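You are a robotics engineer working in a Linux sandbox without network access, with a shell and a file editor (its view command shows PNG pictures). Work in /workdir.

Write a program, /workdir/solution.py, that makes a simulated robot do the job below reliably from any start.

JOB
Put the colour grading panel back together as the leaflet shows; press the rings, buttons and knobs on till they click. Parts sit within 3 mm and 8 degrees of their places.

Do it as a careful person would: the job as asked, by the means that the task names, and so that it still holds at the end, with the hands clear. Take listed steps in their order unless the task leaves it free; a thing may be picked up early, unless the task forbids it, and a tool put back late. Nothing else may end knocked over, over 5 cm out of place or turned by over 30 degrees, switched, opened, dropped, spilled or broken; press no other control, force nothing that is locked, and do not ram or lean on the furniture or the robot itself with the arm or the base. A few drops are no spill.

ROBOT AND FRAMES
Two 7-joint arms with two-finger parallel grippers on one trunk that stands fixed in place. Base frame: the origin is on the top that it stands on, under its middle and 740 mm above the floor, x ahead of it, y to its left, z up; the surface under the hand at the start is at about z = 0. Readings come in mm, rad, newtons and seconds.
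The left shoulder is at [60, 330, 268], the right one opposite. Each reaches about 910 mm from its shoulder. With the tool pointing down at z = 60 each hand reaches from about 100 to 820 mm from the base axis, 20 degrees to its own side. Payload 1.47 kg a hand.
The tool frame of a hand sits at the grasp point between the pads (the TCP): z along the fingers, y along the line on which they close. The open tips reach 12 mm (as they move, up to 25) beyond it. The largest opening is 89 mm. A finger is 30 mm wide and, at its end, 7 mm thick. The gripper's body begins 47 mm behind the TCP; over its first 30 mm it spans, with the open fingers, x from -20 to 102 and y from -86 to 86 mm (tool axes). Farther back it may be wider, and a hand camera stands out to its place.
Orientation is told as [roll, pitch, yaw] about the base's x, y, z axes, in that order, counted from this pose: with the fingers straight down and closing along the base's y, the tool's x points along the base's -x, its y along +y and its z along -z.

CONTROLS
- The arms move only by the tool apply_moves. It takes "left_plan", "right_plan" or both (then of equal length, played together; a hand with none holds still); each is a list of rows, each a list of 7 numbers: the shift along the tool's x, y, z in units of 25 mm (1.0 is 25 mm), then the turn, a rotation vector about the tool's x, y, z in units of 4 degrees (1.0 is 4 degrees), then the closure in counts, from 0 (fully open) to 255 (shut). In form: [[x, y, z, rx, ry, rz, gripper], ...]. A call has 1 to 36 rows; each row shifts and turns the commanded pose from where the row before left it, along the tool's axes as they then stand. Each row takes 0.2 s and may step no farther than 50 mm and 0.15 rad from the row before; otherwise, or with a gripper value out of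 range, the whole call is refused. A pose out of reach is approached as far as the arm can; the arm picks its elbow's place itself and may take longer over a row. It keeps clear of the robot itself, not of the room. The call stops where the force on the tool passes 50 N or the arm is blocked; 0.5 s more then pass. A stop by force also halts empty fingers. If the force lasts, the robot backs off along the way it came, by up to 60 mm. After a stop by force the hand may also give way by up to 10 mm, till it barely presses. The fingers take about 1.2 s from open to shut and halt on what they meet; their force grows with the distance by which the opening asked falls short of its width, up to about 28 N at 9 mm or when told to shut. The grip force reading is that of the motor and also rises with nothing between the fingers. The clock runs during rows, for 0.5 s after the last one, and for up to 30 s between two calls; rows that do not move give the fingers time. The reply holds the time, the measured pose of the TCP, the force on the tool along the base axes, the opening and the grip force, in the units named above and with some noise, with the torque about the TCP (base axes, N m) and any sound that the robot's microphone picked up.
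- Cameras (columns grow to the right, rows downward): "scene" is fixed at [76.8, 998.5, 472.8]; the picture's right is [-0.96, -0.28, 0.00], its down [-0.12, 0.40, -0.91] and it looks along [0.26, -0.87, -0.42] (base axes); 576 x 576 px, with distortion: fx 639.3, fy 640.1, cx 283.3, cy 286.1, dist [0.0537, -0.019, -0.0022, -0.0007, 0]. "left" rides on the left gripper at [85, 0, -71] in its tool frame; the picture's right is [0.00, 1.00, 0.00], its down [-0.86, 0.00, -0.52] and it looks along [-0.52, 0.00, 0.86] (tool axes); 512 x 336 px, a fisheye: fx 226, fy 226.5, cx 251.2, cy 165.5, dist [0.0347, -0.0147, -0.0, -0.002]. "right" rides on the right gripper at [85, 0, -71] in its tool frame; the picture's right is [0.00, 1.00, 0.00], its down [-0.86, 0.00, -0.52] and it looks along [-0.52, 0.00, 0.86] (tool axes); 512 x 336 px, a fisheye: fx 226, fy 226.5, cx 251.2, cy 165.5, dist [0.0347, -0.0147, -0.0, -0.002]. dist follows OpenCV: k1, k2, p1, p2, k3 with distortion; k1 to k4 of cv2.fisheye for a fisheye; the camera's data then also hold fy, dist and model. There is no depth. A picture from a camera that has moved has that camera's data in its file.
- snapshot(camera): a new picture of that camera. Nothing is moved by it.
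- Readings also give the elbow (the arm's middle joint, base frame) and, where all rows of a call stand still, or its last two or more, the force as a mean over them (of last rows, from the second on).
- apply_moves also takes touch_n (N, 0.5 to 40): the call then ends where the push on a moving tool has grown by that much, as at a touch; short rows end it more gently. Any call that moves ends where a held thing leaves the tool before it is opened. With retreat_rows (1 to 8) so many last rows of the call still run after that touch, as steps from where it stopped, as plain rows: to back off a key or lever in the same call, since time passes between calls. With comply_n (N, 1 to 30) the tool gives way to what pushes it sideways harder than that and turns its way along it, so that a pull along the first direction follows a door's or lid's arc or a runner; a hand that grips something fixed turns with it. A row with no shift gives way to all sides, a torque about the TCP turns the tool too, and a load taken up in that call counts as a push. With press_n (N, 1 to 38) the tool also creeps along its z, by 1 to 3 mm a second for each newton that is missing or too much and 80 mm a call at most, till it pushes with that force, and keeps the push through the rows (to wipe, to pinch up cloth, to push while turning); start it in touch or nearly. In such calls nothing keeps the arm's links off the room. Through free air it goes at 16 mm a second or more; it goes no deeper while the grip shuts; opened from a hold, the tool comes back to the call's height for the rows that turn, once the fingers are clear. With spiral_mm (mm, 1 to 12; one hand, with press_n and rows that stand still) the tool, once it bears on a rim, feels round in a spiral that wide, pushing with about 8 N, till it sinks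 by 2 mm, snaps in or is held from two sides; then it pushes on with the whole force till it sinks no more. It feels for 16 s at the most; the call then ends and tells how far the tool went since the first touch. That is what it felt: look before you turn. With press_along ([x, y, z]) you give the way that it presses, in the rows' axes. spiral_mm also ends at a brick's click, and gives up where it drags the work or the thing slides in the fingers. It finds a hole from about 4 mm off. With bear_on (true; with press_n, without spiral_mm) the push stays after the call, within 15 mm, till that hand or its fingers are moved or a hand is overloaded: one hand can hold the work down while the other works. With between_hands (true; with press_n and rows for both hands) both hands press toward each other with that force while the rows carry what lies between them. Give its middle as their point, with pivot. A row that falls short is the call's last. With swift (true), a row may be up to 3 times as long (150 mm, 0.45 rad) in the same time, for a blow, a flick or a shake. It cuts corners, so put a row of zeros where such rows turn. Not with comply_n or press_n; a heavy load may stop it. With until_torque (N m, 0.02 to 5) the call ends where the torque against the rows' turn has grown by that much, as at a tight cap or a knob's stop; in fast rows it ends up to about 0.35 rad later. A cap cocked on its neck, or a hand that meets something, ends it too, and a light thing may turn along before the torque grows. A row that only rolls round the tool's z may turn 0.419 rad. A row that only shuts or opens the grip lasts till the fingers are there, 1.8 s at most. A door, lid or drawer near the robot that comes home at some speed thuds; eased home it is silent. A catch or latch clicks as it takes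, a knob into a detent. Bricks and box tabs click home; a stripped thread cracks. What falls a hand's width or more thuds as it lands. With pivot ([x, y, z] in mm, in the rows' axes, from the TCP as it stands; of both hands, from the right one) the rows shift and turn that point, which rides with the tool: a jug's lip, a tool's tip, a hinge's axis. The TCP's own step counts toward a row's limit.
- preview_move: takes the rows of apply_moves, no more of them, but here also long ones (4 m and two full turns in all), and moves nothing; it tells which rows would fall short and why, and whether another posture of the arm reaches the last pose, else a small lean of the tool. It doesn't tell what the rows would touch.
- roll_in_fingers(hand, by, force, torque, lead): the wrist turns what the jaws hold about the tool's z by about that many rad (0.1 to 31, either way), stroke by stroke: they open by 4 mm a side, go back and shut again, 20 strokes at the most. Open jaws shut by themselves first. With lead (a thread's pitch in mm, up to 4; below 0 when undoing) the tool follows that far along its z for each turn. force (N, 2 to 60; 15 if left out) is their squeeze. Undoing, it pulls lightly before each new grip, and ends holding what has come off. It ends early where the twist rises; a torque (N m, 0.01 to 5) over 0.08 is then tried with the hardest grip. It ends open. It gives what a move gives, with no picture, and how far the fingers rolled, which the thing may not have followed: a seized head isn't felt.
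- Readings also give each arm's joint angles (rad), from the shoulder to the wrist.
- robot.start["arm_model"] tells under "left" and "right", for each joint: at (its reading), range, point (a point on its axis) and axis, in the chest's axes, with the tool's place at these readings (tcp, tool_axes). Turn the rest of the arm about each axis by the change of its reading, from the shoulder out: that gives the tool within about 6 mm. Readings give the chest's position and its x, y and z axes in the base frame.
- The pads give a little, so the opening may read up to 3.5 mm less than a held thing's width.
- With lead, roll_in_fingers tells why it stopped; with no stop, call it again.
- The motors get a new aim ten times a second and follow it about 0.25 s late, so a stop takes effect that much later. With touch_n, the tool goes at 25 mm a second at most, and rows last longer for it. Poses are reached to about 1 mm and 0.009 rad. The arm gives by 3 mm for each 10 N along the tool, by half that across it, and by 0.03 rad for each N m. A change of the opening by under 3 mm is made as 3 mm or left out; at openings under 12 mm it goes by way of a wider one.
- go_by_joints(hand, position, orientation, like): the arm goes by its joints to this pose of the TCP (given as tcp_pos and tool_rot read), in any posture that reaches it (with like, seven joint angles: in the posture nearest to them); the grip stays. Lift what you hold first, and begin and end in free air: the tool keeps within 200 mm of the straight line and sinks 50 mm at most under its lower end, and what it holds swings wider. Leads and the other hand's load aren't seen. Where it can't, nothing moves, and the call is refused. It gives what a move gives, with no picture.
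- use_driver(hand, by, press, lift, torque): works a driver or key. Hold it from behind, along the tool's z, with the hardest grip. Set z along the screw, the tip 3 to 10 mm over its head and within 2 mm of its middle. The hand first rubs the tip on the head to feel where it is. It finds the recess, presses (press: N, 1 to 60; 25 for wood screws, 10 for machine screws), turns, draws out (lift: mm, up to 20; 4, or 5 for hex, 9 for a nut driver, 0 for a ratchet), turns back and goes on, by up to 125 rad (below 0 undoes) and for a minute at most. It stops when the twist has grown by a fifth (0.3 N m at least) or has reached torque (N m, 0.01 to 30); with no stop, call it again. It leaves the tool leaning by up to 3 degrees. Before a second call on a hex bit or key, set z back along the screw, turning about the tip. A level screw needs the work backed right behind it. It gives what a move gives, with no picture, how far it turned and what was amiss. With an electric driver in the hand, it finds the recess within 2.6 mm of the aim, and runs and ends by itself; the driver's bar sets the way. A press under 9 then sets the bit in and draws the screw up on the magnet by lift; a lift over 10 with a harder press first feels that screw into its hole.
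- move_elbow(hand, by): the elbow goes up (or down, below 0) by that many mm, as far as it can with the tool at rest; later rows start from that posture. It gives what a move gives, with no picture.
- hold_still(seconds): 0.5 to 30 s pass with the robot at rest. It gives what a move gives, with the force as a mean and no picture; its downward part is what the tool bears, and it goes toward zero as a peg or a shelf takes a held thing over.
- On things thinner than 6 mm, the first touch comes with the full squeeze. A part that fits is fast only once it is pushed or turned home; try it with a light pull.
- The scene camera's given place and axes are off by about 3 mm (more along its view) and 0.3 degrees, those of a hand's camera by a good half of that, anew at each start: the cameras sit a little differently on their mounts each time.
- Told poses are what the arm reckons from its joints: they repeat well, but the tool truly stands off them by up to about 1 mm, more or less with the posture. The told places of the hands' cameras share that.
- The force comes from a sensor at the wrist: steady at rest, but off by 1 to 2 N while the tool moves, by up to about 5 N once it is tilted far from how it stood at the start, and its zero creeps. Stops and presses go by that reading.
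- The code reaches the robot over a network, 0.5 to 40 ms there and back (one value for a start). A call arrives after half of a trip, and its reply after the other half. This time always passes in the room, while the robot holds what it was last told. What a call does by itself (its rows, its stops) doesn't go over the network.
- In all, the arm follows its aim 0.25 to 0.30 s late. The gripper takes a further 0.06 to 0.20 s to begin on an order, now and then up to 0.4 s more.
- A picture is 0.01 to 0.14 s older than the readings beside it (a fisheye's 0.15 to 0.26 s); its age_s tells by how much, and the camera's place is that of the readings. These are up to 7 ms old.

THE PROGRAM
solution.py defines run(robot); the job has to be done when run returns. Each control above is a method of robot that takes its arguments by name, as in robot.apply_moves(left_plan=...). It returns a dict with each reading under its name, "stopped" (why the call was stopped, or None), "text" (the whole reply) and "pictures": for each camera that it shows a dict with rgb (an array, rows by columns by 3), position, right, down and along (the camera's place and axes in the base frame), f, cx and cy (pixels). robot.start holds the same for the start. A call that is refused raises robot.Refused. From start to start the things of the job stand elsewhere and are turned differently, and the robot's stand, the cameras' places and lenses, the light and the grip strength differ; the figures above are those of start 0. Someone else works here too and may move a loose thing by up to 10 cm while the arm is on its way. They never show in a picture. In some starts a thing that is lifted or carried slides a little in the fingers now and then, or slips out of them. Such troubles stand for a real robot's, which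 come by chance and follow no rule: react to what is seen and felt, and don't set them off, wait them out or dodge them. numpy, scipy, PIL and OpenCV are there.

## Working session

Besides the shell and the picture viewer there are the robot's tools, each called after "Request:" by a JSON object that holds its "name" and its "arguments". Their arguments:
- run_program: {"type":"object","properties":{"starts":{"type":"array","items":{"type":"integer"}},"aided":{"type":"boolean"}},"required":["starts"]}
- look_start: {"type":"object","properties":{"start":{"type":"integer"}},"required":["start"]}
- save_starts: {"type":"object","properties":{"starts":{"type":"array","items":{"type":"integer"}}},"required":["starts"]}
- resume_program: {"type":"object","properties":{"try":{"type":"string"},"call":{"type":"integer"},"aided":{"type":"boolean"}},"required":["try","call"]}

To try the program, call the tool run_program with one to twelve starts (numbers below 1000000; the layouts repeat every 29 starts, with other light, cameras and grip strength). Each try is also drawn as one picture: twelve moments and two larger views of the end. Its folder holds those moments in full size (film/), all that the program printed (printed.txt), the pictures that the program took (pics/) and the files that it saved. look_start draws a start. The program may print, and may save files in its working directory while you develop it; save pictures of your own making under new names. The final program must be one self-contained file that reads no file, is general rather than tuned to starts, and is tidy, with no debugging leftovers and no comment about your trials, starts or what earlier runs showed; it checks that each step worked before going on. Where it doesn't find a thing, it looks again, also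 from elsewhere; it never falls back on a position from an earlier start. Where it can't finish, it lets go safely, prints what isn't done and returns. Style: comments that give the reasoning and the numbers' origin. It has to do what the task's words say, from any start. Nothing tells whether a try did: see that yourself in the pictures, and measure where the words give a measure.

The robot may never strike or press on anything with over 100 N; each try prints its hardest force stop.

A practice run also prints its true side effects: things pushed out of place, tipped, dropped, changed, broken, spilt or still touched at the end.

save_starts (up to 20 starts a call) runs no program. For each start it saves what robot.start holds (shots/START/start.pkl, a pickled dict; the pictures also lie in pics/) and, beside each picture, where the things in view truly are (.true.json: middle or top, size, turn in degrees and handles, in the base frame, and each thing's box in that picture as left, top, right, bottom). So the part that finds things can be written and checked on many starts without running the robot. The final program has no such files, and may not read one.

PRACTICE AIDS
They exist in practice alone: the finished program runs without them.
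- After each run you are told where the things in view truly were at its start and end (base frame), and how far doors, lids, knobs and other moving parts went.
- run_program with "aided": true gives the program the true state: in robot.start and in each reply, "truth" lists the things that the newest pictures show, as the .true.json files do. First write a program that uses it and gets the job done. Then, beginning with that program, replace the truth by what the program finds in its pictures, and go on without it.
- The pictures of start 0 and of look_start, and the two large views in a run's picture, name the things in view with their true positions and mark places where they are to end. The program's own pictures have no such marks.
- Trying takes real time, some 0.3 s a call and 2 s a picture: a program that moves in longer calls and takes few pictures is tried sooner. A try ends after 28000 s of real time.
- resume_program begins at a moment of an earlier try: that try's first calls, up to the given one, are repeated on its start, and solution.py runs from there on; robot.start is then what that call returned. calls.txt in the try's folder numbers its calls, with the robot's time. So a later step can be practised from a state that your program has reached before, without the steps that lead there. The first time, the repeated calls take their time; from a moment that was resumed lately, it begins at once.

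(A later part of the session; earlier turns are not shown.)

Request:
{"name": "run_program", "arguments": {"starts": [17,18,19,1,4,5,12,15,16,22,23,24], "aided": true}}

```text
start 17: the program ran to its end; ended at 736 s after 467 calls; force stops 0; side effects: none; picture: runs/018_start17/film.png
truly, at the start (base frame, mm): grading panel middle [340.0, 100.0, 33.0], turned -90.0 degrees; teal trackball middle [360.0, 435.0, 33.0], turned -90.0 degrees; white trackball middle [445.0, 345.0, 33.0], turned -90.0 degrees; orange trackball middle [275.0, 345.0, 33.0], turned -90.0 degrees; trackball ring middle [270.0, 435.0, 17.0], turned -90.0 degrees; trackball ring middle [360.0, 345.0, 17.0], turned -90.0 degrees; trackball ring middle [443.0, 448.0, 17.0], turned 29.0 degrees; silver panel knob middle [466.0, -121.0, 19.0], turned 72.0 degrees; silver panel knob middle [337.0, -344.0, 10.0], turned -4.0 degrees; red panel knob middle [387.0, -275.0, 19.0], turned -91.0 degrees; green panel knob middle [165.0, -118.0, 10.0], turned 91.0 degrees; blue panel knob middle [499.0, -272.0, 19.0], turned 74.0 degrees; silver panel knob middle [508.0, -171.0, 19.0], turned -47.0 degrees; white panel button middle [242.0, -304.0, 16.0], turned -29.0 degrees; yellow panel button middle [305.0, -206.0, 16.0], turned -94.0 degrees; red panel button middle [265.0, -171.0, 16.0], turned 108.0 degrees
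truly, at the end (base frame, mm): grading panel middle [338.0, 98.0, 33.0], turned -91.0 degrees; teal trackball middle [294.0, 213.0, 42.0], turned -151.0 degrees; white trackball middle [292.0, 100.0, 42.0], turned -111.0 degrees; orange trackball middle [290.0, -16.0, 42.0], turned -34.0 degrees; trackball ring middle [290.0, -16.0, 51.0], turned -31.0 degrees; trackball ring middle [294.0, 214.0, 51.0], turned -130.0 degrees; trackball ring middle [292.0, 99.0, 51.0], turned -12.0 degrees; silver panel knob middle [411.0, 181.0, 53.0], turned 111.0 degrees; silver panel knob middle [407.0, -43.0, 53.0], turned -72.0 degrees; red panel knob middle [410.0, 125.0, 53.0], turned -33.0 degrees; green panel knob middle [409.0, 69.0, 53.0], turned 30.0 degrees; blue panel knob middle [408.0, 13.0, 53.0], turned 114.0 degrees; silver panel knob middle [412.0, 237.0, 53.0], turned 112.0 degrees; white panel button middle [362.0, 210.0, 51.0], turned -1.0 degrees; yellow panel button middle [361.0, 154.0, 51.0], turned 179.0 degrees; red panel button middle [360.0, 98.0, 51.0], turned 89.0 degrees
white button: the right hand fell short of its goal
The panel is put together.
clock 736 calls 467 pics 91 real 1399 cpu 41

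start 18: the program ran to its end; ended at 775 s after 518 calls; force stops 0; side effects: none; picture: runs/018_start18/film.png
truly, at the start (base frame, mm): grading panel middle [340.0, 100.0, 33.0], turned -90.0 degrees; teal trackball middle [360.0, 435.0, 33.0], turned -90.0 degrees; white trackball middle [445.0, 345.0, 33.0], turned -90.0 degrees; orange trackball middle [237.0, 324.0, 32.0], turned -40.0 degrees; trackball ring middle [270.0, 435.0, 17.0], turned -90.0 degrees; trackball ring middle [360.0, 345.0, 17.0], turned -90.0 degrees; trackball ring middle [183.0, 232.0, 15.0], turned -104.0 degrees; silver panel knob middle [480.0, -154.0, 19.0], turned -152.0 degrees; silver panel knob middle [522.0, -223.0, 19.0], turned -57.0 degrees; red panel knob middle [527.0, -139.0, 19.0], turned -133.0 degrees; green panel knob middle [270.0, -351.0, 9.0], turned 60.0 degrees; blue panel knob middle [446.0, -233.0, 19.0], turned 99.0 degrees; silver panel knob middle [368.0, -231.0, 19.0], turned -43.0 degrees; white panel button middle [185.0, -330.0, 10.0], turned 158.0 degrees; yellow panel button middle [219.0, -274.0, 16.0], turned -171.0 degrees; red panel button middle [136.0, -199.0, 6.0], turned -126.0 degrees
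truly, at the end (base frame, mm): grading panel middle [340.0, 100.0, 33.0], turned -90.0 degrees; teal trackball middle [294.0, 214.0, 42.0], turned -150.0 degrees; white trackball middle [295.0, 100.0, 42.0], turned -70.0 degrees; orange trackball middle [294.0, -16.0, 42.0], turned -80.0 degrees; trackball ring middle [294.0, -16.0, 51.0], turned -30.0 degrees; trackball ring middle [294.0, 99.0, 51.0], turned -149.0 degrees; trackball ring middle [294.0, 214.0, 51.0], turned -137.0 degrees; silver panel knob middle [412.0, 240.0, 53.0], turned 9.0 degrees; silver panel knob middle [412.0, -40.0, 53.0], turned 3.0 degrees; red panel knob middle [412.0, 128.0, 53.0], turned -74.0 degrees; green panel knob middle [412.0, 72.0, 53.0], turned 120.0 degrees; blue panel knob middle [412.0, 16.0, 53.0], turned 139.0 degrees; silver panel knob middle [412.0, 184.0, 53.0], turned -5.0 degrees; white panel button middle [362.0, -12.0, 51.0], turned -180.0 degrees; yellow panel button middle [362.0, 156.0, 51.0], turned 0.0 degrees; red panel button middle [362.0, 100.0, 51.0], turned -90.0 degrees
yellow button: the yellow button has slipped out of the fingers
The panel is put together.
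clock 775 calls 518 pics 102 real 1529 cpu 50

start 19: the program ran to its end; ended at 676 s after 438 calls; force stops 0; side effects: none; picture: runs/018_start19/film.png
truly, at the start (base frame, mm): grading panel middle [339.0, -53.0, 33.0], turned -176.0 degrees; teal trackball middle [360.0, 235.0, 33.0], turned -90.0 degrees; white trackball middle [445.0, 145.0, 33.0], turned -90.0 degrees; orange trackball middle [215.0, 130.0, 32.0], turned -152.0 degrees; trackball ring middle [270.0, 235.0, 17.0], turned -90.0 degrees; trackball ring middle [360.0, 145.0, 17.0], turned -90.0 degrees; trackball ring middle [434.0, 253.0, 17.0], turned -100.0 degrees; silver panel knob middle [484.0, -505.0, 19.0], turned -157.0 degrees; silver panel knob middle [382.0, -394.0, 19.0], turned -77.0 degrees; red panel knob middle [510.0, -398.0, 19.0], turned -25.0 degrees; green panel knob middle [173.0, -418.0, 9.0], turned -72.0 degrees; blue panel knob middle [406.0, -499.0, 19.0], turned 157.0 degrees; silver panel knob middle [458.0, -365.0, 19.0], turned -110.0 degrees; white panel button middle [297.0, -486.0, 16.0], turned -19.0 degrees; yellow panel button middle [253.0, -568.0, 6.0], turned 34.0 degrees; red panel button middle [99.0, -500.0, 6.0], turned 160.0 degrees
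truly, at the end (base frame, mm): grading panel middle [339.0, -55.0, 33.0], turned -176.0 degrees; teal trackball middle [450.0, 0.0, 42.0], turned -171.0 degrees; white trackball middle [336.0, -9.0, 42.0], turned -87.0 degrees; orange trackball middle [221.0, -18.0, 42.0], turned -95.0 degrees; trackball ring middle [450.0, -1.0, 51.0], turned 91.0 degrees; trackball ring middle [336.0, -9.0, 51.0], turned -89.0 degrees; trackball ring middle [221.0, -17.0, 51.0], turned -100.0 degrees; silver panel knob middle [428.0, -121.0, 53.0], turned -116.0 degrees; silver panel knob middle [484.0, -117.0, 53.0], turned -17.0 degrees; red panel knob middle [372.0, -125.0, 53.0], turned 15.0 degrees; green panel knob middle [316.0, -129.0, 53.0], turned -5.0 degrees; blue panel knob middle [260.0, -133.0, 53.0], turned -143.0 degrees; white panel button middle [229.0, -85.0, 51.0], turned 4.0 degrees; yellow panel button middle [396.0, -73.0, 51.0], turned 94.0 degrees; red panel button middle [340.0, -77.0, 51.0], turned 4.0 degrees; green panel button middle [285.0, -81.0, 51.0], turned 94.0 degrees
The panel is put together.
clock 676 calls 438 pics 93 real 1292 cpu 44

start 1: the program ran to its end; ended at 706 s after 428 calls; force stops 0; side effects: none; picture: runs/018_start1/film.png
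truly, at the start (base frame, mm): grading panel middle [340.0, 0.0, 33.0], turned -90.0 degrees; teal trackball middle [190.0, 162.0, 32.0], turned 7.0 degrees; white trackball middle [445.0, 245.0, 33.0], turned -90.0 degrees; orange trackball middle [275.0, 245.0, 33.0], turned -90.0 degrees; trackball ring middle [270.0, 335.0, 17.0], turned -90.0 degrees; trackball ring middle [360.0, 245.0, 17.0], turned -90.0 degrees; trackball ring middle [450.0, 351.0, 17.0], turned 170.0 degrees; silver panel knob middle [407.0, -326.0, 19.0], turned 65.0 degrees; silver panel knob middle [363.0, -339.0, 19.0], turned 165.0 degrees; red panel knob middle [488.0, -330.0, 19.0], turned -32.0 degrees; green panel knob middle [158.0, -397.0, 9.0], turned -131.0 degrees; blue panel knob middle [516.0, -240.0, 19.0], turned -36.0 degrees; silver panel knob middle [515.0, -381.0, 19.0], turned -30.0 degrees; white panel button middle [314.0, -219.0, 16.0], turned 21.0 degrees; yellow panel button middle [300.0, -404.0, 16.0], turned -107.0 degrees; red panel button middle [207.0, -344.0, 16.0], turned -175.0 degrees
truly, at the end (base frame, mm): grading panel middle [337.0, -2.0, 33.0], turned -91.0 degrees; teal trackball middle [293.0, 114.0, 42.0], turned -37.0 degrees; white trackball middle [292.0, -1.0, 42.0], turned -129.0 degrees; orange trackball middle [289.0, -117.0, 42.0], turned 4.0 degrees; trackball ring middle [291.0, -1.0, 51.0], turned -174.0 degrees; trackball ring middle [294.0, 114.0, 51.0], turned -151.0 degrees; trackball ring middle [289.0, -116.0, 51.0], turned 109.0 degrees; silver panel knob middle [412.0, 136.0, 53.0], turned -118.0 degrees; silver panel knob middle [407.0, -144.0, 53.0], turned -135.0 degrees; red panel knob middle [410.0, 24.0, 53.0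], turned 47.0 degrees; green panel knob middle [409.0, -32.0, 53.0], turned -22.0 degrees; blue panel knob middle [408.0, -88.0, 53.0], turned 4.0 degrees; silver panel knob middle [411.0, 80.0, 53.0], turned 29.0 degrees; white panel button middle [361.0, 109.0, 51.0], turned 89.0 degrees; yellow panel button middle [360.0, 53.0, 51.0], turned -1.0 degrees; red panel button middle [359.0, -3.0, 51.0], turned 179.0 degrees
The panel is put together.
clock 706 calls 428 pics 87 real 1376 cpu 40

start 4: the program ran to its end; ended at 746 s after 473 calls; force stops 0; side effects: none; picture: runs/018_start4/film.png
truly, at the start (base frame, mm): grading panel middle [360.0, 139.0, 33.0], turned -87.0 degrees; teal trackball middle [360.0, 485.0, 33.0], turned -90.0 degrees; white trackball middle [445.0, 395.0, 33.0], turned -90.0 degrees; orange trackball middle [275.0, 395.0, 33.0], turned -90.0 degrees; trackball ring middle [198.0, 290.0, 17.0], turned -44.0 degrees; trackball ring middle [360.0, 395.0, 17.0], turned -90.0 degrees; trackball ring middle [450.0, 485.0, 17.0], turned -90.0 degrees; silver panel knob middle [395.0, -191.0, 19.0], turned -161.0 degrees; silver panel knob middle [376.0, -92.0, 19.0], turned -98.0 degrees; red panel knob middle [418.0, -296.0, 10.0], turned 3.0 degrees; green panel knob middle [285.0, -133.0, 19.0], turned -116.0 degrees; blue panel knob middle [463.0, -278.0, 10.0], turned 180.0 degrees; silver panel knob middle [471.0, -104.0, 19.0], turned -26.0 degrees; white panel button middle [81.0, -161.0, 6.0], turned 61.0 degrees; yellow panel button middle [184.0, -74.0, 13.0], turned 56.0 degrees; red panel button middle [296.0, -188.0, 16.0], turned 39.0 degrees
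truly, at the end (base frame, mm): grading panel middle [358.0, 138.0, 33.0], turned -87.0 degrees; teal trackball middle [307.0, 252.0, 42.0], turned -151.0 degrees; white trackball middle [312.0, 136.0, 42.0], turned -88.0 degrees; orange trackball middle [317.0, 22.0, 42.0], turned -71.0 degrees; trackball ring middle [307.0, 251.0, 51.0], turned -113.0 degrees; trackball ring middle [312.0, 136.0, 51.0], turned -150.0 degrees; trackball ring middle [317.0, 21.0, 51.0], turned -151.0 degrees; silver panel knob middle [423.0, 281.0, 53.0], turned -139.0 degrees; silver panel knob middle [436.0, 2.0, 53.0], turned -78.0 degrees; red panel knob middle [428.0, 170.0, 53.0], turned -91.0 degrees; green panel knob middle [431.0, 114.0, 53.0], turned -56.0 degrees; blue panel knob middle [434.0, 58.0, 53.0], turned 112.0 degrees; silver panel knob middle [426.0, 225.0, 53.0], turned 113.0 degrees; white panel button middle [385.0, 27.0, 51.0], turned 92.0 degrees; yellow panel button middle [377.0, 195.0, 51.0], turned 3.0 degrees; red panel button middle [380.0, 139.0, 51.0], turned 93.0 degrees
The panel is put together.
clock 746 calls 473 pics 96 real 1388 cpu 50

start 5: the program ran to its end; ended at 977 s after 531 calls; force stops 0; side effects: none; picture: runs/018_start5/film.png
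truly, at the start (base frame, mm): grading panel middle [339.0, 40.0, 33.0], turned -15.0 degrees; teal trackball middle [360.0, 335.0, 33.0], turned -90.0 degrees; white trackball middle [445.0, 245.0, 33.0], turned -90.0 degrees; orange trackball middle [275.0, 245.0, 33.0], turned -90.0 degrees; trackball ring middle [270.0, 335.0, 17.0], turned -90.0 degrees; trackball ring middle [360.0, 245.0, 17.0], turned -90.0 degrees; trackball ring middle [450.0, 335.0, 17.0], turned -90.0 degrees; silver panel knob middle [473.0, -324.0, 19.0], turned -20.0 degrees; silver panel knob middle [341.0, -336.0, 19.0], turned 117.0 degrees; red panel knob middle [348.0, -294.0, 19.0], turned -140.0 degrees; green panel knob middle [276.0, -349.0, 19.0], turned -168.0 degrees; blue panel knob middle [501.0, -248.0, 19.0], turned 146.0 degrees; silver panel knob middle [437.0, -387.0, 19.0], turned 11.0 degrees; white panel button middle [223.0, -330.0, 16.0], turned 175.0 degrees; yellow panel button middle [116.0, -451.0, 6.0], turned -83.0 degrees; red panel button middle [237.0, -258.0, 16.0], turned 15.0 degrees
truly, at the end (base frame, mm): grading panel middle [337.0, 37.0, 33.0], turned -15.0 degrees; teal trackball middle [213.0, 23.0, 42.0], turned -128.0 degrees; white trackball middle [325.0, -7.0, 42.0], turned -106.0 degrees; orange trackball middle [435.0, -38.0, 42.0], turned 54.0 degrees; trackball ring middle [214.0, 23.0, 51.0], turned -171.0 degrees; trackball ring middle [325.0, -7.0, 51.0], turned -110.0 degrees; trackball ring middle [436.0, -37.0, 51.0], turned -130.0 degrees; silver panel knob middle [221.0, 144.0, 53.0], turned -84.0 degrees; silver panel knob middle [491.0, 70.0, 53.0], turned 98.0 degrees; red panel knob middle [329.0, 114.0, 53.0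], turned -141.0 degrees; green panel knob middle [383.0, 100.0, 53.0], turned -169.0 degrees; blue panel knob middle [437.0, 85.0, 53.0], turned 166.0 degrees; silver panel knob middle [275.0, 129.0, 53.0], turned 50.0 degrees; white panel button middle [235.0, 88.0, 51.0], turned 165.0 degrees; yellow panel button middle [289.0, 73.0, 51.0], turned 75.0 degrees; red panel button middle [343.0, 59.0, 51.0], turned -105.0 degrees
red button: the red button wasn't between the fingers
red button: the red button wasn't between the fingers
red button: the red button wasn't between the fingers
red button: the red button wasn't between the fingers
red button: the red button wasn't between the fingers
red button: the red button wasn't between the fingers
The panel is put together.
clock 977 calls 531 pics 106 real 1852 cpu 205

start 12: the program ran to its end; ended at 825 s after 512 calls; force stops 0; side effects: none; picture: runs/018_start12/film.png
truly, at the start (base frame, mm): grading panel middle [353.0, 86.0, 33.0], turned -87.0 degrees; teal trackball middle [360.0, 435.0, 33.0], turned -90.0 degrees; white trackball middle [445.0, 345.0, 33.0], turned -90.0 degrees; orange trackball middle [190.0, 230.0, 32.0], turned -2.0 degrees; trackball ring middle [281.0, 447.0, 17.0], turned 49.0 degrees; trackball ring middle [360.0, 345.0, 17.0], turned -90.0 degrees; trackball ring middle [450.0, 435.0, 17.0], turned -90.0 degrees; silver panel knob middle [527.0, -235.0, 19.0], turned -18.0 degrees; silver panel knob middle [373.0, -120.0, 19.0], turned 38.0 degrees; red panel knob middle [395.0, -174.0, 19.0], turned 56.0 degrees; green panel knob middle [307.0, -283.0, 19.0], turned -33.0 degrees; blue panel knob middle [378.0, -262.0, 19.0], turned 44.0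 degrees; silver panel knob middle [512.0, -298.0, 19.0], turned -28.0 degrees; white panel button middle [250.0, -307.0, 16.0], turned 127.0 degrees; yellow panel button middle [281.0, -143.0, 16.0], turned 38.0 degrees; red panel button middle [199.0, -269.0, 16.0], turned 72.0 degrees
truly, at the end (base frame, mm): grading panel middle [352.0, 84.0, 33.0], turned -87.0 degrees; teal trackball middle [300.0, 197.0, 42.0], turned -148.0 degrees; white trackball middle [306.0, 82.0, 42.0], turned -73.0 degrees; orange trackball middle [312.0, -33.0, 42.0], turned 35.0 degrees; trackball ring middle [306.0, 82.0, 51.0], turned -30.0 degrees; trackball ring middle [300.0, 197.0, 51.0], turned -131.0 degrees; trackball ring middle [311.0, -33.0, 51.0], turned -89.0 degrees; silver panel knob middle [420.0, 172.0, 53.0], turned 41.0 degrees; silver panel knob middle [430.0, -52.0, 53.0], turned 59.0 degrees; red panel knob middle [422.0, 116.0, 53.0], turned 95.0 degrees; green panel knob middle [425.0, 60.0, 53.0], turned 7.0 degrees; blue panel knob middle [428.0, 4.0, 53.0], turned 84.0 degrees; silver panel knob middle [417.0, 228.0, 53.0], turned 171.0 degrees; white panel button middle [379.0, -26.0, 51.0], turned 93.0 degrees; yellow panel button middle [371.0, 141.0, 51.0], turned 93.0 degrees; red panel button middle [374.0, 86.0, 51.0], turned 93.0 degrees
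white button: the white button wasn't between the fingers
white button: the white button wasn't between the fingers
white button: the white button wasn't between the fingers
white button: the white button wasn't between the fingers
white button: the white button wasn't between the fingers
white button: the white button wasn't between the fingers
white button: the white button wasn't between the fingers
The panel is put together.
clock 826 calls 512 pics 106 real 1570 cpu 129

start 15: the program ran to its end; ended at 767 s after 472 calls; force stops 0; side effects: none; picture: runs/018_start15/film.png
truly, at the start (base frame, mm): grading panel middle [340.0, 200.0, 33.0], turned -90.0 degrees; teal trackball middle [360.0, 535.0, 33.0], turned -90.0 degrees; white trackball middle [445.0, 445.0, 33.0], turned -90.0 degrees; orange trackball middle [275.0, 445.0, 33.0], turned -90.0 degrees; trackball ring middle [270.0, 535.0, 17.0], turned -90.0 degrees; trackball ring middle [360.0, 445.0, 17.0], turned -90.0 degrees; trackball ring middle [459.0, 549.0, 17.0], turned -42.0 degrees; silver panel knob middle [517.0, -120.0, 19.0], turned 16.0 degrees; silver panel knob middle [474.0, -176.0, 19.0], turned 174.0 degrees; red panel knob middle [505.0, -70.0, 19.0], turned -100.0 degrees; green panel knob middle [252.0, -83.0, 19.0], turned 117.0 degrees; blue panel knob middle [373.0, -178.0, 19.0], turned -102.0 degrees; silver panel knob middle [444.0, -129.0, 19.0], turned 49.0 degrees; white panel button middle [316.0, -239.0, 10.0], turned -154.0 degrees; yellow panel button middle [66.0, -149.0, 6.0], turned -89.0 degrees; red panel button middle [239.0, -121.0, 16.0], turned -86.0 degrees
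truly, at the end (base frame, mm): grading panel middle [338.0, 201.0, 33.0], turned -90.0 degrees; teal trackball middle [291.0, 316.0, 42.0], turned -145.0 degrees; white trackball middle [293.0, 200.0, 42.0], turned -110.0 degrees; orange trackball middle [293.0, 86.0, 42.0], turned -27.0 degrees; trackball ring middle [292.0, 201.0, 51.0], turned -110.0 degrees; trackball ring middle [291.0, 316.0, 51.0], turned -112.0 degrees; trackball ring middle [293.0, 86.0, 51.0], turned -63.0 degrees; silver panel knob middle [409.0, 286.0, 53.0], turned 49.0 degrees; silver panel knob middle [411.0, 62.0, 53.0], turned -128.0 degrees; red panel knob middle [410.0, 230.0, 53.0], turned 39.0 degrees; green panel knob middle [410.0, 174.0, 53.0], turned 136.0 degrees; blue panel knob middle [411.0, 118.0, 53.0], turned -81.0 degrees; silver panel knob middle [409.0, 342.0, 53.0], turned 7.0 degrees; white panel button middle [361.0, 89.0, 51.0], turned -89.0 degrees; yellow panel button middle [359.0, 257.0, 51.0], turned 90.0 degrees; red panel button middle [360.0, 201.0, 51.0], turned -179.0 degrees
green button: the green button wasn't between the fingers
The panel is put together.
clock 767 calls 472 pics 94 real 1524 cpu 44

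start 16: the program ran to its end; ended at 736 s after 441 calls; force stops 0; side effects: none; picture: runs/018_start16/film.png
truly, at the start (base frame, mm): grading panel middle [290.0, 100.0, 33.0], turned -90.0 degrees; teal trackball middle [310.0, 435.0, 33.0], turned -90.0 degrees; white trackball middle [395.0, 345.0, 33.0], turned -90.0 degrees; orange trackball middle [209.0, 315.0, 32.0], turned 90.0 degrees; trackball ring middle [220.0, 435.0, 17.0], turned -90.0 degrees; trackball ring middle [310.0, 345.0, 17.0], turned -90.0 degrees; trackball ring middle [400.0, 435.0, 17.0], turned -90.0 degrees; silver panel knob middle [373.0, -319.0, 19.0], turned 150.0 degrees; silver panel knob middle [440.0, -283.0, 19.0], turned -106.0 degrees; red panel knob middle [424.0, -165.0, 19.0], turned -161.0 degrees; green panel knob middle [164.0, -341.0, 9.0], turned -69.0 degrees; blue panel knob middle [299.0, -285.0, 19.0], turned -36.0 degrees; silver panel knob middle [279.0, -152.0, 19.0], turned 141.0 degrees; white panel button middle [223.0, -200.0, 16.0], turned -74.0 degrees; yellow panel button middle [238.0, -280.0, 16.0], turned 114.0 degrees; red panel button middle [155.0, -208.0, 16.0], turned -103.0 degrees
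truly, at the end (base frame, mm): grading panel middle [289.0, 97.0, 33.0], turned -91.0 degrees; teal trackball middle [245.0, 213.0, 42.0], turned -173.0 degrees; white trackball middle [244.0, 98.0, 42.0], turned -110.0 degrees; orange trackball middle [242.0, -17.0, 42.0], turned 146.0 degrees; trackball ring middle [242.0, -17.0, 51.0], turned 150.0 degrees; trackball ring middle [245.0, 213.0, 51.0], turned -171.0 degrees; trackball ring middle [243.0, 98.0, 51.0], turned -151.0 degrees; silver panel knob middle [359.0, -44.0, 53.0], turned -150.0 degrees; silver panel knob middle [363.0, 236.0, 53.0], turned 93.0 degrees; red panel knob middle [361.0, 124.0, 53.0], turned -121.0 degrees; green panel knob middle [361.0, 68.0, 53.0], turned 45.0 degrees; blue panel knob middle [360.0, 12.0, 53.0], turned 4.0 degrees; silver panel knob middle [362.0, 180.0, 53.0], turned -180.0 degrees; white panel button middle [312.0, 209.0, 51.0], turned -90.0 degrees; yellow panel button middle [312.0, 153.0, 51.0], turned 180.0 degrees; red panel button middle [311.0, 97.0, 51.0], turned 179.0 degrees
The panel is put together.
clock 736 calls 441 pics 87 real 1483 cpu 39

start 22: the program ran to its end; ended at 654 s after 434 calls; force stops 0; side effects: none; picture: runs/018_start22/film.png
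truly, at the start (base frame, mm): grading panel middle [340.0, 50.0, 33.0], turned -90.0 degrees; teal trackball middle [194.0, 263.0, 32.0], turned 98.0 degrees; white trackball middle [445.0, 295.0, 33.0], turned -90.0 degrees; orange trackball middle [191.0, 117.0, 32.0], turned 115.0 degrees; trackball ring middle [270.0, 385.0, 17.0], turned -90.0 degrees; trackball ring middle [360.0, 295.0, 17.0], turned -90.0 degrees; trackball ring middle [438.0, 385.0, 17.0], turned 82.0 degrees; silver panel knob middle [340.0, -367.0, 19.0], turned -146.0 degrees; silver panel knob middle [502.0, -194.0, 19.0], turned 21.0 degrees; red panel knob middle [414.0, -204.0, 19.0], turned -33.0 degrees; green panel knob middle [174.0, -288.0, 9.0], turned -60.0 degrees; blue panel knob middle [456.0, -173.0, 19.0], turned 114.0 degrees; silver panel knob middle [405.0, -302.0, 19.0], turned 145.0 degrees; white panel button middle [204.0, -151.0, 16.0], turned -35.0 degrees; yellow panel button middle [286.0, -252.0, 16.0], turned 82.0 degrees; red panel button middle [222.0, -366.0, 16.0], turned -146.0 degrees
truly, at the end (base frame, mm): grading panel middle [340.0, 50.0, 33.0], turned -90.0 degrees; teal trackball middle [294.0, 166.0, 42.0], turned 57.0 degrees; white trackball middle [294.0, 50.0, 42.0], turned -150.0 degrees; orange trackball middle [294.0, -65.0, 42.0], turned -65.0 degrees; trackball ring middle [294.0, 50.0, 51.0], turned 170.0 degrees; trackball ring middle [294.0, 165.0, 51.0], turned -170.0 degrees; trackball ring middle [294.0, -65.0, 51.0], turned 62.0 degrees; silver panel knob middle [412.0, -90.0, 53.0], turned -86.0 degrees; silver panel knob middle [412.0, 134.0, 53.0], turned 64.0 degrees; red panel knob middle [412.0, 78.0, 53.0], turned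 27.0 degrees; green panel knob middle [412.0, 22.0, 53.0], turned 0.0 degrees; blue panel knob middle [412.0, -34.0, 53.0], turned 154.0 degrees; silver panel knob middle [412.0, 190.0, 53.0], turned -99.0 degrees; white panel button middle [362.0, 162.0, 51.0], turned 180.0 degrees; yellow panel button middle [362.0, 106.0, 51.0], turned 90.0 degrees; red panel button middle [362.0, 50.0, 51.0], turned -90.0 degrees
The panel is put together.
clock 654 calls 434 pics 89 real 1242 cpu 42

start 23: the program ran to its end; ended at 702 s after 442 calls; force stops 0; side effects: none; picture: runs/018_start23/film.png
truly, at the start (base frame, mm): grading panel middle [340.0, 0.0, 33.0], turned -90.0 degrees; teal trackball middle [360.0, 335.0, 33.0], turned -90.0 degrees; white trackball middle [445.0, 245.0, 33.0], turned -90.0 degrees; orange trackball middle [211.0, 220.0, 32.0], turned -15.0 degrees; trackball ring middle [270.0, 335.0, 17.0], turned -90.0 degrees; trackball ring middle [360.0, 245.0, 17.0], turned -90.0 degrees; trackball ring middle [450.0, 335.0, 17.0], turned -90.0 degrees; silver panel knob middle [351.0, -400.0, 19.0], turned -37.0 degrees; silver panel knob middle [397.0, -355.0, 19.0], turned 9.0 degrees; red panel knob middle [495.0, -246.0, 19.0], turned -25.0 degrees; green panel knob middle [312.0, -390.0, 19.0], turned 6.0 degrees; blue panel knob middle [461.0, -376.0, 19.0], turned 1.0 degrees; silver panel knob middle [553.0, -337.0, 10.0], turned -95.0 degrees; white panel button middle [275.0, -457.0, 6.0], turned 125.0 degrees; yellow panel button middle [202.0, -310.0, 16.0], turned -26.0 degrees; red panel button middle [218.0, -362.0, 16.0], turned 38.0 degrees
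truly, at the end (base frame, mm): grading panel middle [338.0, -3.0, 33.0], turned -91.0 degrees; teal trackball middle [293.0, 113.0, 42.0], turned -151.0 degrees; white trackball middle [293.0, -2.0, 42.0], turned -90.0 degrees; orange trackball middle [291.0, -117.0, 42.0], turned 8.0 degrees; trackball ring middle [292.0, -2.0, 51.0], turned -171.0 degrees; trackball ring middle [294.0, 113.0, 51.0], turned -131.0 degrees; trackball ring middle [291.0, -117.0, 51.0], turned -153.0 degrees; silver panel knob middle [411.0, 80.0, 53.0], turned 102.0 degrees; silver panel knob middle [412.0, 136.0, 53.0], turned 167.0 degrees; red panel knob middle [411.0, 24.0, 53.0], turned 14.0 degrees; green panel knob middle [410.0, -32.0, 53.0], turned 66.0 degrees; blue panel knob middle [409.0, -88.0, 53.0], turned 81.0 degrees; silver panel knob middle [409.0, -144.0, 53.0], turned 45.0 degrees; white panel button middle [362.0, 109.0, 51.0], turned 179.0 degrees; yellow panel button middle [361.0, 53.0, 51.0], turned -1.0 degrees; red panel button middle [360.0, -3.0, 51.0], turned 89.0 degrees
The panel is put together.
clock 702 calls 442 pics 90 real 1307 cpu 39

start 24: the program ran to its end; ended at 674 s after 431 calls; force stops 0; side effects: none; picture: runs/018_start24/film.png
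truly, at the start (base frame, mm): grading panel middle [340.0, 100.0, 33.0], turned -90.0 degrees; teal trackball middle [360.0, 435.0, 33.0], turned -90.0 degrees; white trackball middle [445.0, 345.0, 33.0], turned -90.0 degrees; orange trackball middle [192.0, 264.0, 32.0], turned 160.0 degrees; trackball ring middle [270.0, 435.0, 17.0], turned -90.0 degrees; trackball ring middle [360.0, 345.0, 17.0], turned -90.0 degrees; trackball ring middle [457.0, 454.0, 17.0], turned 21.0 degrees; silver panel knob middle [466.0, -308.0, 19.0], turned 128.0 degrees; silver panel knob middle [496.0, -126.0, 19.0], turned 149.0 degrees; red panel knob middle [383.0, -137.0, 19.0], turned 41.0 degrees; green panel knob middle [297.0, -179.0, 19.0], turned -55.0 degrees; blue panel knob middle [508.0, -172.0, 19.0], turned 140.0 degrees; silver panel knob middle [385.0, -187.0, 19.0], turned 92.0 degrees; white panel button middle [251.0, -291.0, 16.0], turned -127.0 degrees; yellow panel button middle [82.0, -146.0, 6.0], turned -150.0 degrees; red panel button middle [309.0, -329.0, 12.0], turned -120.0 degrees
truly, at the end (base frame, mm): grading panel middle [339.0, 99.0, 33.0], turned -90.0 degrees; teal trackball middle [294.0, 215.0, 42.0], turned -152.0 degrees; white trackball middle [293.0, 99.0, 42.0], turned -69.0 degrees; orange trackball middle [293.0, -16.0, 42.0], turned 140.0 degrees; trackball ring middle [293.0, 99.0, 51.0], turned -4.0 degrees; trackball ring middle [294.0, 214.0, 51.0], turned -130.0 degrees; trackball ring middle [293.0, -16.0, 51.0], turned -1.0 degrees; silver panel knob middle [410.0, -42.0, 53.0], turned -172.0 degrees; silver panel knob middle [412.0, 238.0, 53.0], turned -51.0 degrees; red panel knob middle [411.0, 126.0, 53.0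], turned 80.0 degrees; green panel knob middle [411.0, 70.0, 53.0], turned -35.0 degrees; blue panel knob middle [411.0, 14.0, 53.0], turned -159.0 degrees; silver panel knob middle [412.0, 182.0, 53.0], turned 129.0 degrees; white panel button middle [362.0, 210.0, 51.0], turned 180.0 degrees; yellow panel button middle [362.0, 154.0, 51.0], turned 90.0 degrees; red panel button middle [361.0, 98.0, 51.0], turned 0.0 degrees
The panel is put together.
clock 674 calls 431 pics 89 real 1354 cpu 37
```

```bash
cd /workdir; grep -n '!!' runs/018_start5/log.txt runs/018_start12/log.txt runs/018_start15/log.txt runs/018_start17/log.txt runs/018_start18/log.txt | cut -c1-170; cat x/lgi.py
```

```text
runs/018_start5/log.txt:160:[ 429.1 #279] !! red button: the red button wasn't between the fingers
runs/018_start5/log.txt:170:[ 448.2 #295] !! red button: the red button wasn't between the fingers
runs/018_start5/log.txt:179:[ 468.1 #309] !! red button: the red button wasn't between the fingers
runs/018_start5/log.txt:188:[ 506.0 #323] !! red button: the red button wasn't between the fingers
runs/018_start5/log.txt:198:[ 550.1 #339] !! red button: the red button wasn't between the fingers
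runs/018_start5/log.txt:207:[ 594.0 #353] !! red button: the red button wasn't between the fingers
runs/018_start5/log.txt:342:[ 977.1 #531] !! The panel is put together.
runs/018_start5/log.txt:343:[ 977.1 #531] !! clock 977 calls 531 pics 106 real 1852 cpu 205
runs/018_start12/log.txt:99:[ 274.2 #180] !! white button: the white button wasn't between the fingers
runs/018_start12/log.txt:160:[ 419.1 #277] !! white button: the white button wasn't between the fingers
runs/018_start12/log.txt:169:[ 435.4 #291] !! white button: the white button wasn't between the fingers
runs/018_start12/log.txt:178:[ 453.3 #305] !! white button: the white button wasn't between the fingers
runs/018_start12/log.txt:189:[ 488.0 #322] !! white button: the white button wasn't between the fingers
runs/018_start12/log.txt:198:[ 521.4 #336] !! white button: the white button wasn't between the fingers
runs/018_start12/log.txt:208:[ 563.1 #352] !! white button: the white button wasn't between the fingers
runs/018_start12/log.txt:335:[ 825.5 #512] !! The panel is put together.
runs/018_start12/log.txt:336:[ 825.5 #512] !! clock 826 calls 512 pics 106 real 1570 cpu 129
runs/018_start15/log.txt:143:[ 417.8 #252] !! green button: the green button wasn't between the fingers
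runs/018_start15/log.txt:302:[ 766.9 #472] !! The panel is put together.
runs/018_start15/log.txt:303:[ 766.9 #472] !! clock 767 calls 472 pics 94 real 1524 cpu 44
runs/018_start17/log.txt:100:[ 302.4 #189] !! white button: the right hand fell short of its goal
runs/018_start17/log.txt:297:[ 735.8 #467] !! The panel is put together.
runs/018_start17/log.txt:298:[ 735.8 #467] !! clock 736 calls 467 pics 91 real 1399 cpu 41
runs/018_start18/log.txt:132:[ 369.3 #238] !! yellow button: the yellow button has slipped out of the fingers
runs/018_start18/log.txt:334:[ 774.9 #518] !! The panel is put together.
runs/018_start18/log.txt:335:[ 774.9 #518] !! clock 775 calls 518 pics 102 real 1529 cpu 50
exec(open('/workdir/x/run.py').read())
name,t0,t1=sys.argv[1],float(sys.argv[2]),float(sys.argv[3]); only=sys.argv[4] if len(sys.argv)>4 else ''
for l in open(f'/workdir/runs/{name}/log.txt'):
    m=re.match(r'\[ *([\d.]+) #(\d+)\]',l)
    if m and t0<=float(m[1])<=t1 and not any(s in l for s in ('shows','] go ','unwind','sight','] held','recover')) and not l.rstrip().endswith('None') or 0:
        l=re.sub(r'\s+',' ',l); l=re.sub(r'\([\d.]+s\)| sh0.00 ld0 pr0.00|stopped in row \d+ \(\w+ hand\): |silver |; the commanded.*?(?=heard|$)| hand would fall short','',l)
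        if 'loose:' in l: l=l[:l.index('loose:')+6]+' '.join(x for x in re.findall(r'<.*?>',l) if only in x)
        l=l.replace('the force on the tool changed by as much as was asked','TOUCH')
        print(l[:210])
```

```bash
cd /workdir && cat src/d_find.py
```

```text
# ---------------------------------------------------------------- finding the parts


def samples_round(middle, radii, views):
    """The colours that the views show on level rings round this point."""
    points = middle + np.array([[level(a) * r for a in np.arange(24) * np.pi / 12] for r in radii])
    return np.vstack([colours[seen] for colours, seen in (view.sample(points) for view in views)])


def colour_at(middle, radii, views, names):
    """The colour on rings round this point: one of the named hues, "pale", or None for anything else."""
    colours = samples_round(middle, radii, views)
    if len(colours) < 12:
        return None
    hue, saturation = hue_and_saturation(colours)
    # The mat and the brass stands have the orange ball's hue, but are duller than 0.55.
    vivid = (saturation > np.where((hue > 12) & (hue < 44), 0.58, 0.38)) & (colours.max(1) > 35)
    for name in sorted(set(names) & set(HUES)):
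        if np.mean(vivid & (np.abs(wrap(np.radians(hue - HUES[name]))) < np.radians(20))) > 0.4:
            return name
    return "pale" if np.mean((saturation < 0.2) & (colours.mean(1) > 60)) > 0.5 else None


def kinds_for(shape, colour):
    """The (kind, colour) of the job's parts that a round spot of this shape and colour can be."""
    names = ("white", "silver") if colour == "pale" else (colour,)
    kinds = ("button", "knob") if shape == "small" else (shape,)
    return [(kind, c) for kind in kinds for c in names if c in KIT[kind]]


def round_spots(views, ground, on_panel):
    """Places where the views show a roughly round outline of a part's size: (score, shape, point)."""
    chart = Chart(1.5, 0.0)
    inside = ground.panel.outside(chart.points) < 0
    floor = np.where(ground.mat.outside(chart.points) < 0, MAT_TOP, 0.0)
    # The outline that shows best lies about 15 mm above the support.
    chart.points[..., 2] = 15 + (PANEL_TOP if on_panel else cv2.GaussianBlur(floor, (0, 0), 8))
    shapes = {"small": (10.3,), "sign": (3.6,), "ball": (23.0,), "ring": (RING_BORE, 29.0)}
    totals = {shape: np.zeros(floor.shape, np.float32) for shape in shapes}
    weights = np.full(floor.shape, 0.03, np.float32)
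    for view in views:
        centre = ((view.eye[:2] - chart.LOW) / chart.step).astype(int)
        reach = int(1.3 * view.eye[2] / chart.step)
        window = tuple(slice(max(c - reach, 0), c + reach) for c in centre)
        points = chart.points[window]
        mask = view.clear.copy()
        for outline in ground.cover(on_panel):
            view.paint_out(mask, outline)
        colours, seen = view.sample(points, mask)
        seen = cv2.erode(seen.astype(np.uint8), np.ones((3, 3), np.uint8))
        strengths = edge_strengths(colours, seen > 0, view.eye[2] / view.focal[0] / chart.step) * seen
        strengths = [cv2.dilate(layer, np.ones((3, 3), np.uint8)) for layer in strengths]
        weight = (view.steepness(points) ** 5 * cv2.blur(seen.astype(np.float32), (15, 15)) ** 3).astype(np.float32)
        weights[window] += weight
        for shape, radii in shapes.items():
            arcs = np.array([sum(np.roll(strengths[k % BINS], np.rint(-level(k * np.pi / BINS)[:2] * r / chart.step)
                                         .astype(int), (0, 1)) for r in radii) for k in range(2 * BINS)]) / len(radii)
            # Two parallel lines are no part: the weaker directions count most.
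            across = (arcs[:BINS] + arcs[BINS:]).reshape(4, 3, *seen.shape).mean(1) / 2
            totals[shape][window] += weight * cv2.dilate((across.mean(0) + across.min(0)) / 2, np.ones((3, 3), np.uint8))
    allowed = (inside == on_panel) & (ground.leaflet.inside(at_height(chart.points, 0.0)) < 0)
    for base, radius in [(b, 68) for b in BASES.values()] + [(np.zeros(2), 55)]:
        allowed &= norm(chart.points[..., :2] - base) > radius
    # A white button's black sign often shows better than its outline.
    totals["small"] = np.maximum(totals["small"], (totals["small"] + cv2.dilate(totals.pop("sign"), None)) / 2)
    spots = []
    for shape in totals:
        score = cv2.GaussianBlur(totals[shape] / weights, (0, 0), 1.2) * allowed
        peaks = (score == cv2.dilate(score, np.ones((17, 17), np.uint8))) & (score > 0.24)
        spots += [(score[i], shape, chart.points[i]) for i in zip(*np.nonzero(peaks))]
    return sorted(spots, key=lambda spot: -spot[0])[:70]


def best_views(views, point, count):
    """The views that show this point most sharply, without a finger in the way."""
    round_it = point + np.array([[level(a) * 12 for a in np.arange(8) * np.pi / 4]])
    rated = [(view.sharpness(point) * view.sample(round_it)[1].mean() ** 2, i) for i, view in enumerate(views)]
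    best = sorted(rated, reverse=True)[:count]
    return [views[i] for rating, i in best if rating > max(0.25, 0.45 * best[0][0])]


def identify(shape, point, slack, views, room):
    """The part at this point, of whichever kind that the panel still lacks fits best, or None."""
    radii, names = ((8.0, 14.0), KIT["ball"]) if shape == "ball" else ((6.0, 7.0), KIT["button"] + KIT["knob"])
    colour = "pale" if shape == "ring" else colour_at(point, radii, views[:1], names)
    fits = [fit_part(*sort, point, slack, views, room) for sort in kinds_for(shape, colour) if room.empty_seats(*sort)]
    if not fits:
        return None
    best, *others = sorted(fits, key=lambda part: -part.score)
    best.lead = min([best.lead] + [best.score - other.score for other in others])
    return best


def least_share(part, room, from_afar=False):
    """The share from which a fit counts as a part. Real ones reach 0.2 to 0.5; stems, collars and
    labels 0.12. A pale part on the grey table is fainter, and so is a small one from afar."""
    if room.panel.outside(part.middle) < 0:
        return 0.15
    faint = part.colour not in HUES and room.mat.outside(part.middle) > -15 and room.panel.outside(part.middle) > 30
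    return 0.11 - 0.15 * faint - 0.15 * (from_afar and SIZE[part.kind][0] < 20)


def overlap(first, second):
    """Whether two parts would take up the same room. A ring has room for a ball in its well."""
    if {first.kind, second.kind} == {"ball", "ring"} and SEATED["ball"] in (first.middle[2], second.middle[2]):
        return False
    return norm(first.middle - second.middle) < 0.8 * (SIZE[first.kind][0] + SIZE[second.kind][0])


def spots_by_panel(panel):
    """A ring that has fallen against the panel's side isn't round from above, so its shape is tried
    all along there."""
    return [(0.3, "ring", at_height(panel.place(uv), 30.0))
            for uv in box_points(-PANEL_HALF - 14, PANEL_HALF + 14, 22) if (np.abs(uv) > PANEL_HALF + 13).any()]


def find_parts(spots, views, room):
    """All that looks like a part at these spots, the clearest first. From this far a faint one may
    be nothing, or another kind; a closer look decides."""
    found, known = [], room.seated()
    for roundness, shape, point in spots:
        certain = [part for part in found if part.share > 0.15 and (shape == "small" or part.kind in ("ball", "ring"))]
        certain += [part for part in known if (shape, part.kind) != ("ring", "ball")]
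        if any(norm((point - part.middle)[:2]) < SIZE[part.kind][0] + 4 for part in certain):
            continue
        near = best_views(views, point, 3)
        part = identify(shape, point, 7.5 if shape == "small" else 12, near, room) if near else None
        if part and max(roundness, roundness + part.share) > 0.3 and part.share > least_share(part, room, True):
            part.promise = roundness + part.share
            found.append(part)
    kept = []
    for part in sorted(found, key=lambda p: -p.promise * SIZE[p.kind][0] ** 0.5):
        if not any(overlap(part, other) for other in [*known, *kept]):
            kept.append(part)
    return sorted(kept, key=lambda p: -p.promise)


def find_stands(views, room):
    """Round things on the mat that are no parts."""
    return [point for roundness, shape, point in round_spots(views, room, False)
            if shape == "small" and roundness > 0.3 and room.mat.outside(point) < -15
            and all(part.distance(point) > 12 for part in room.loose)]


def end_contrast(part, view):
    """Of the part's end that faces this view: which end it is (1 top, -1 bottom, as fitted), how
    well it shows, and its darkest and brightest spot near the middle over the brightness round them."""
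    facing = unit(view.eye - part.middle) @ part.axes[:, 2]
    end = 1 if facing > 0 else -1
    face = grid(np.array([-8.0, -8.0, end * SIZE[part.kind][1]]), np.array([0.5, 0, 0]), np.array([0, 0.5, 0]), 33, 33)
    points = part.middle + face @ part.axes.T
    colours, seen = view.sample(points)
    grey, radius = cv2.blur(colours.mean(-1), (3, 3)) + 5, norm(face[..., :2])
    spots = grey[radius < 2.3] / np.median(grey[(radius > 6) & (radius < 8)])
    return end, abs(facing) * view.sharpness(part.middle) * seen[radius < 6].all(), spots.min(), spots.max()


def turn_top_out(part):
    """Decides which end of a knob or button is its top, since their outlines don't tell: the
    bottom has a dark hole. Returns whether a view showed an end well enough."""
    if part.kind in ("ball", "ring"):
        return True
    end, quality, darkest, brightest = max((end_contrast(part, view) for view in part.views), key=lambda e: e[1])
    if part.kind == "knob":
        is_top = darkest > 0.78
    elif part.colour in ("red", "green"):
        is_top = brightest * darkest > 1
    else:
        # The black sign is darker than the hole, into which the pale walls throw light.
        is_top = darkest < 0.3 or (darkest < 0.55 and end > 0)
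    if quality > 0.3 and is_top != (end > 0):
        part.axes = part.axes * [1, -1, -1]
    return quality > 0.45


def fit_held(held, view):
    """Where the held part sits between the fingers now, in the tool's frame, or None if it isn't
    to be seen. One view hardly tells a shift across the pads from one along them; its weight pulls
    it along them, so that is the looser tie."""
    tool = Pose(view.tcp, view.tool)
    expected = tool.carries(held)
    edges = None if held.kind == "ball" else model_edges(held.kind, held.colour)
    patch = Patch(view, expected.middle, view.tool, 2 * SIZE[held.kind][0] + 25)

    def prior(middles, axes):
        shift = (middles - expected.middle) @ view.tool / [0.8, 0.4, 3.0]
        spin = Rotation.from_matrix(axes @ expected.axes.T).as_rotvec() @ view.tool / [0.015, 0.06, 0.015]
        return -0.8 * (np.log1p(shift ** 2).sum(1) + np.log1p(spin ** 2).sum(1)) - (shift[:, 1] ** 2) / 2

    starts = [(expected.middle + view.tool[:, 2] * slide, turn(view.tool[:, 1] * pitch) @ expected.axes)
              for slide in (-2, 0, 3, 6) for pitch in (-0.3, 0, 0.3)]
    middles, axes, totals, shares = refine(held.kind, edges, [patch], *map(np.array, zip(*starts)), prior)
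    best = totals.argmax()
    return tool.holds(held.moved(middles[best], axes[best])) if shares[best] > 0.05 else None


def has_slid(held, view):
    """Whether the part has clearly shifted or tilted between the fingers since it was taken."""
    seen = fit_held(held, view)
    if seen is None:
        return False
    across_sight = norm(np.cross(seen.middle - held.middle, unit(held.middle - CAMERA)))
    # A well centres its ball by itself.
    return across_sight > 6 if held.kind == "ball" else across_sight > 2.8 or norm(seen.axes[:2, 2]) > 0.25
```

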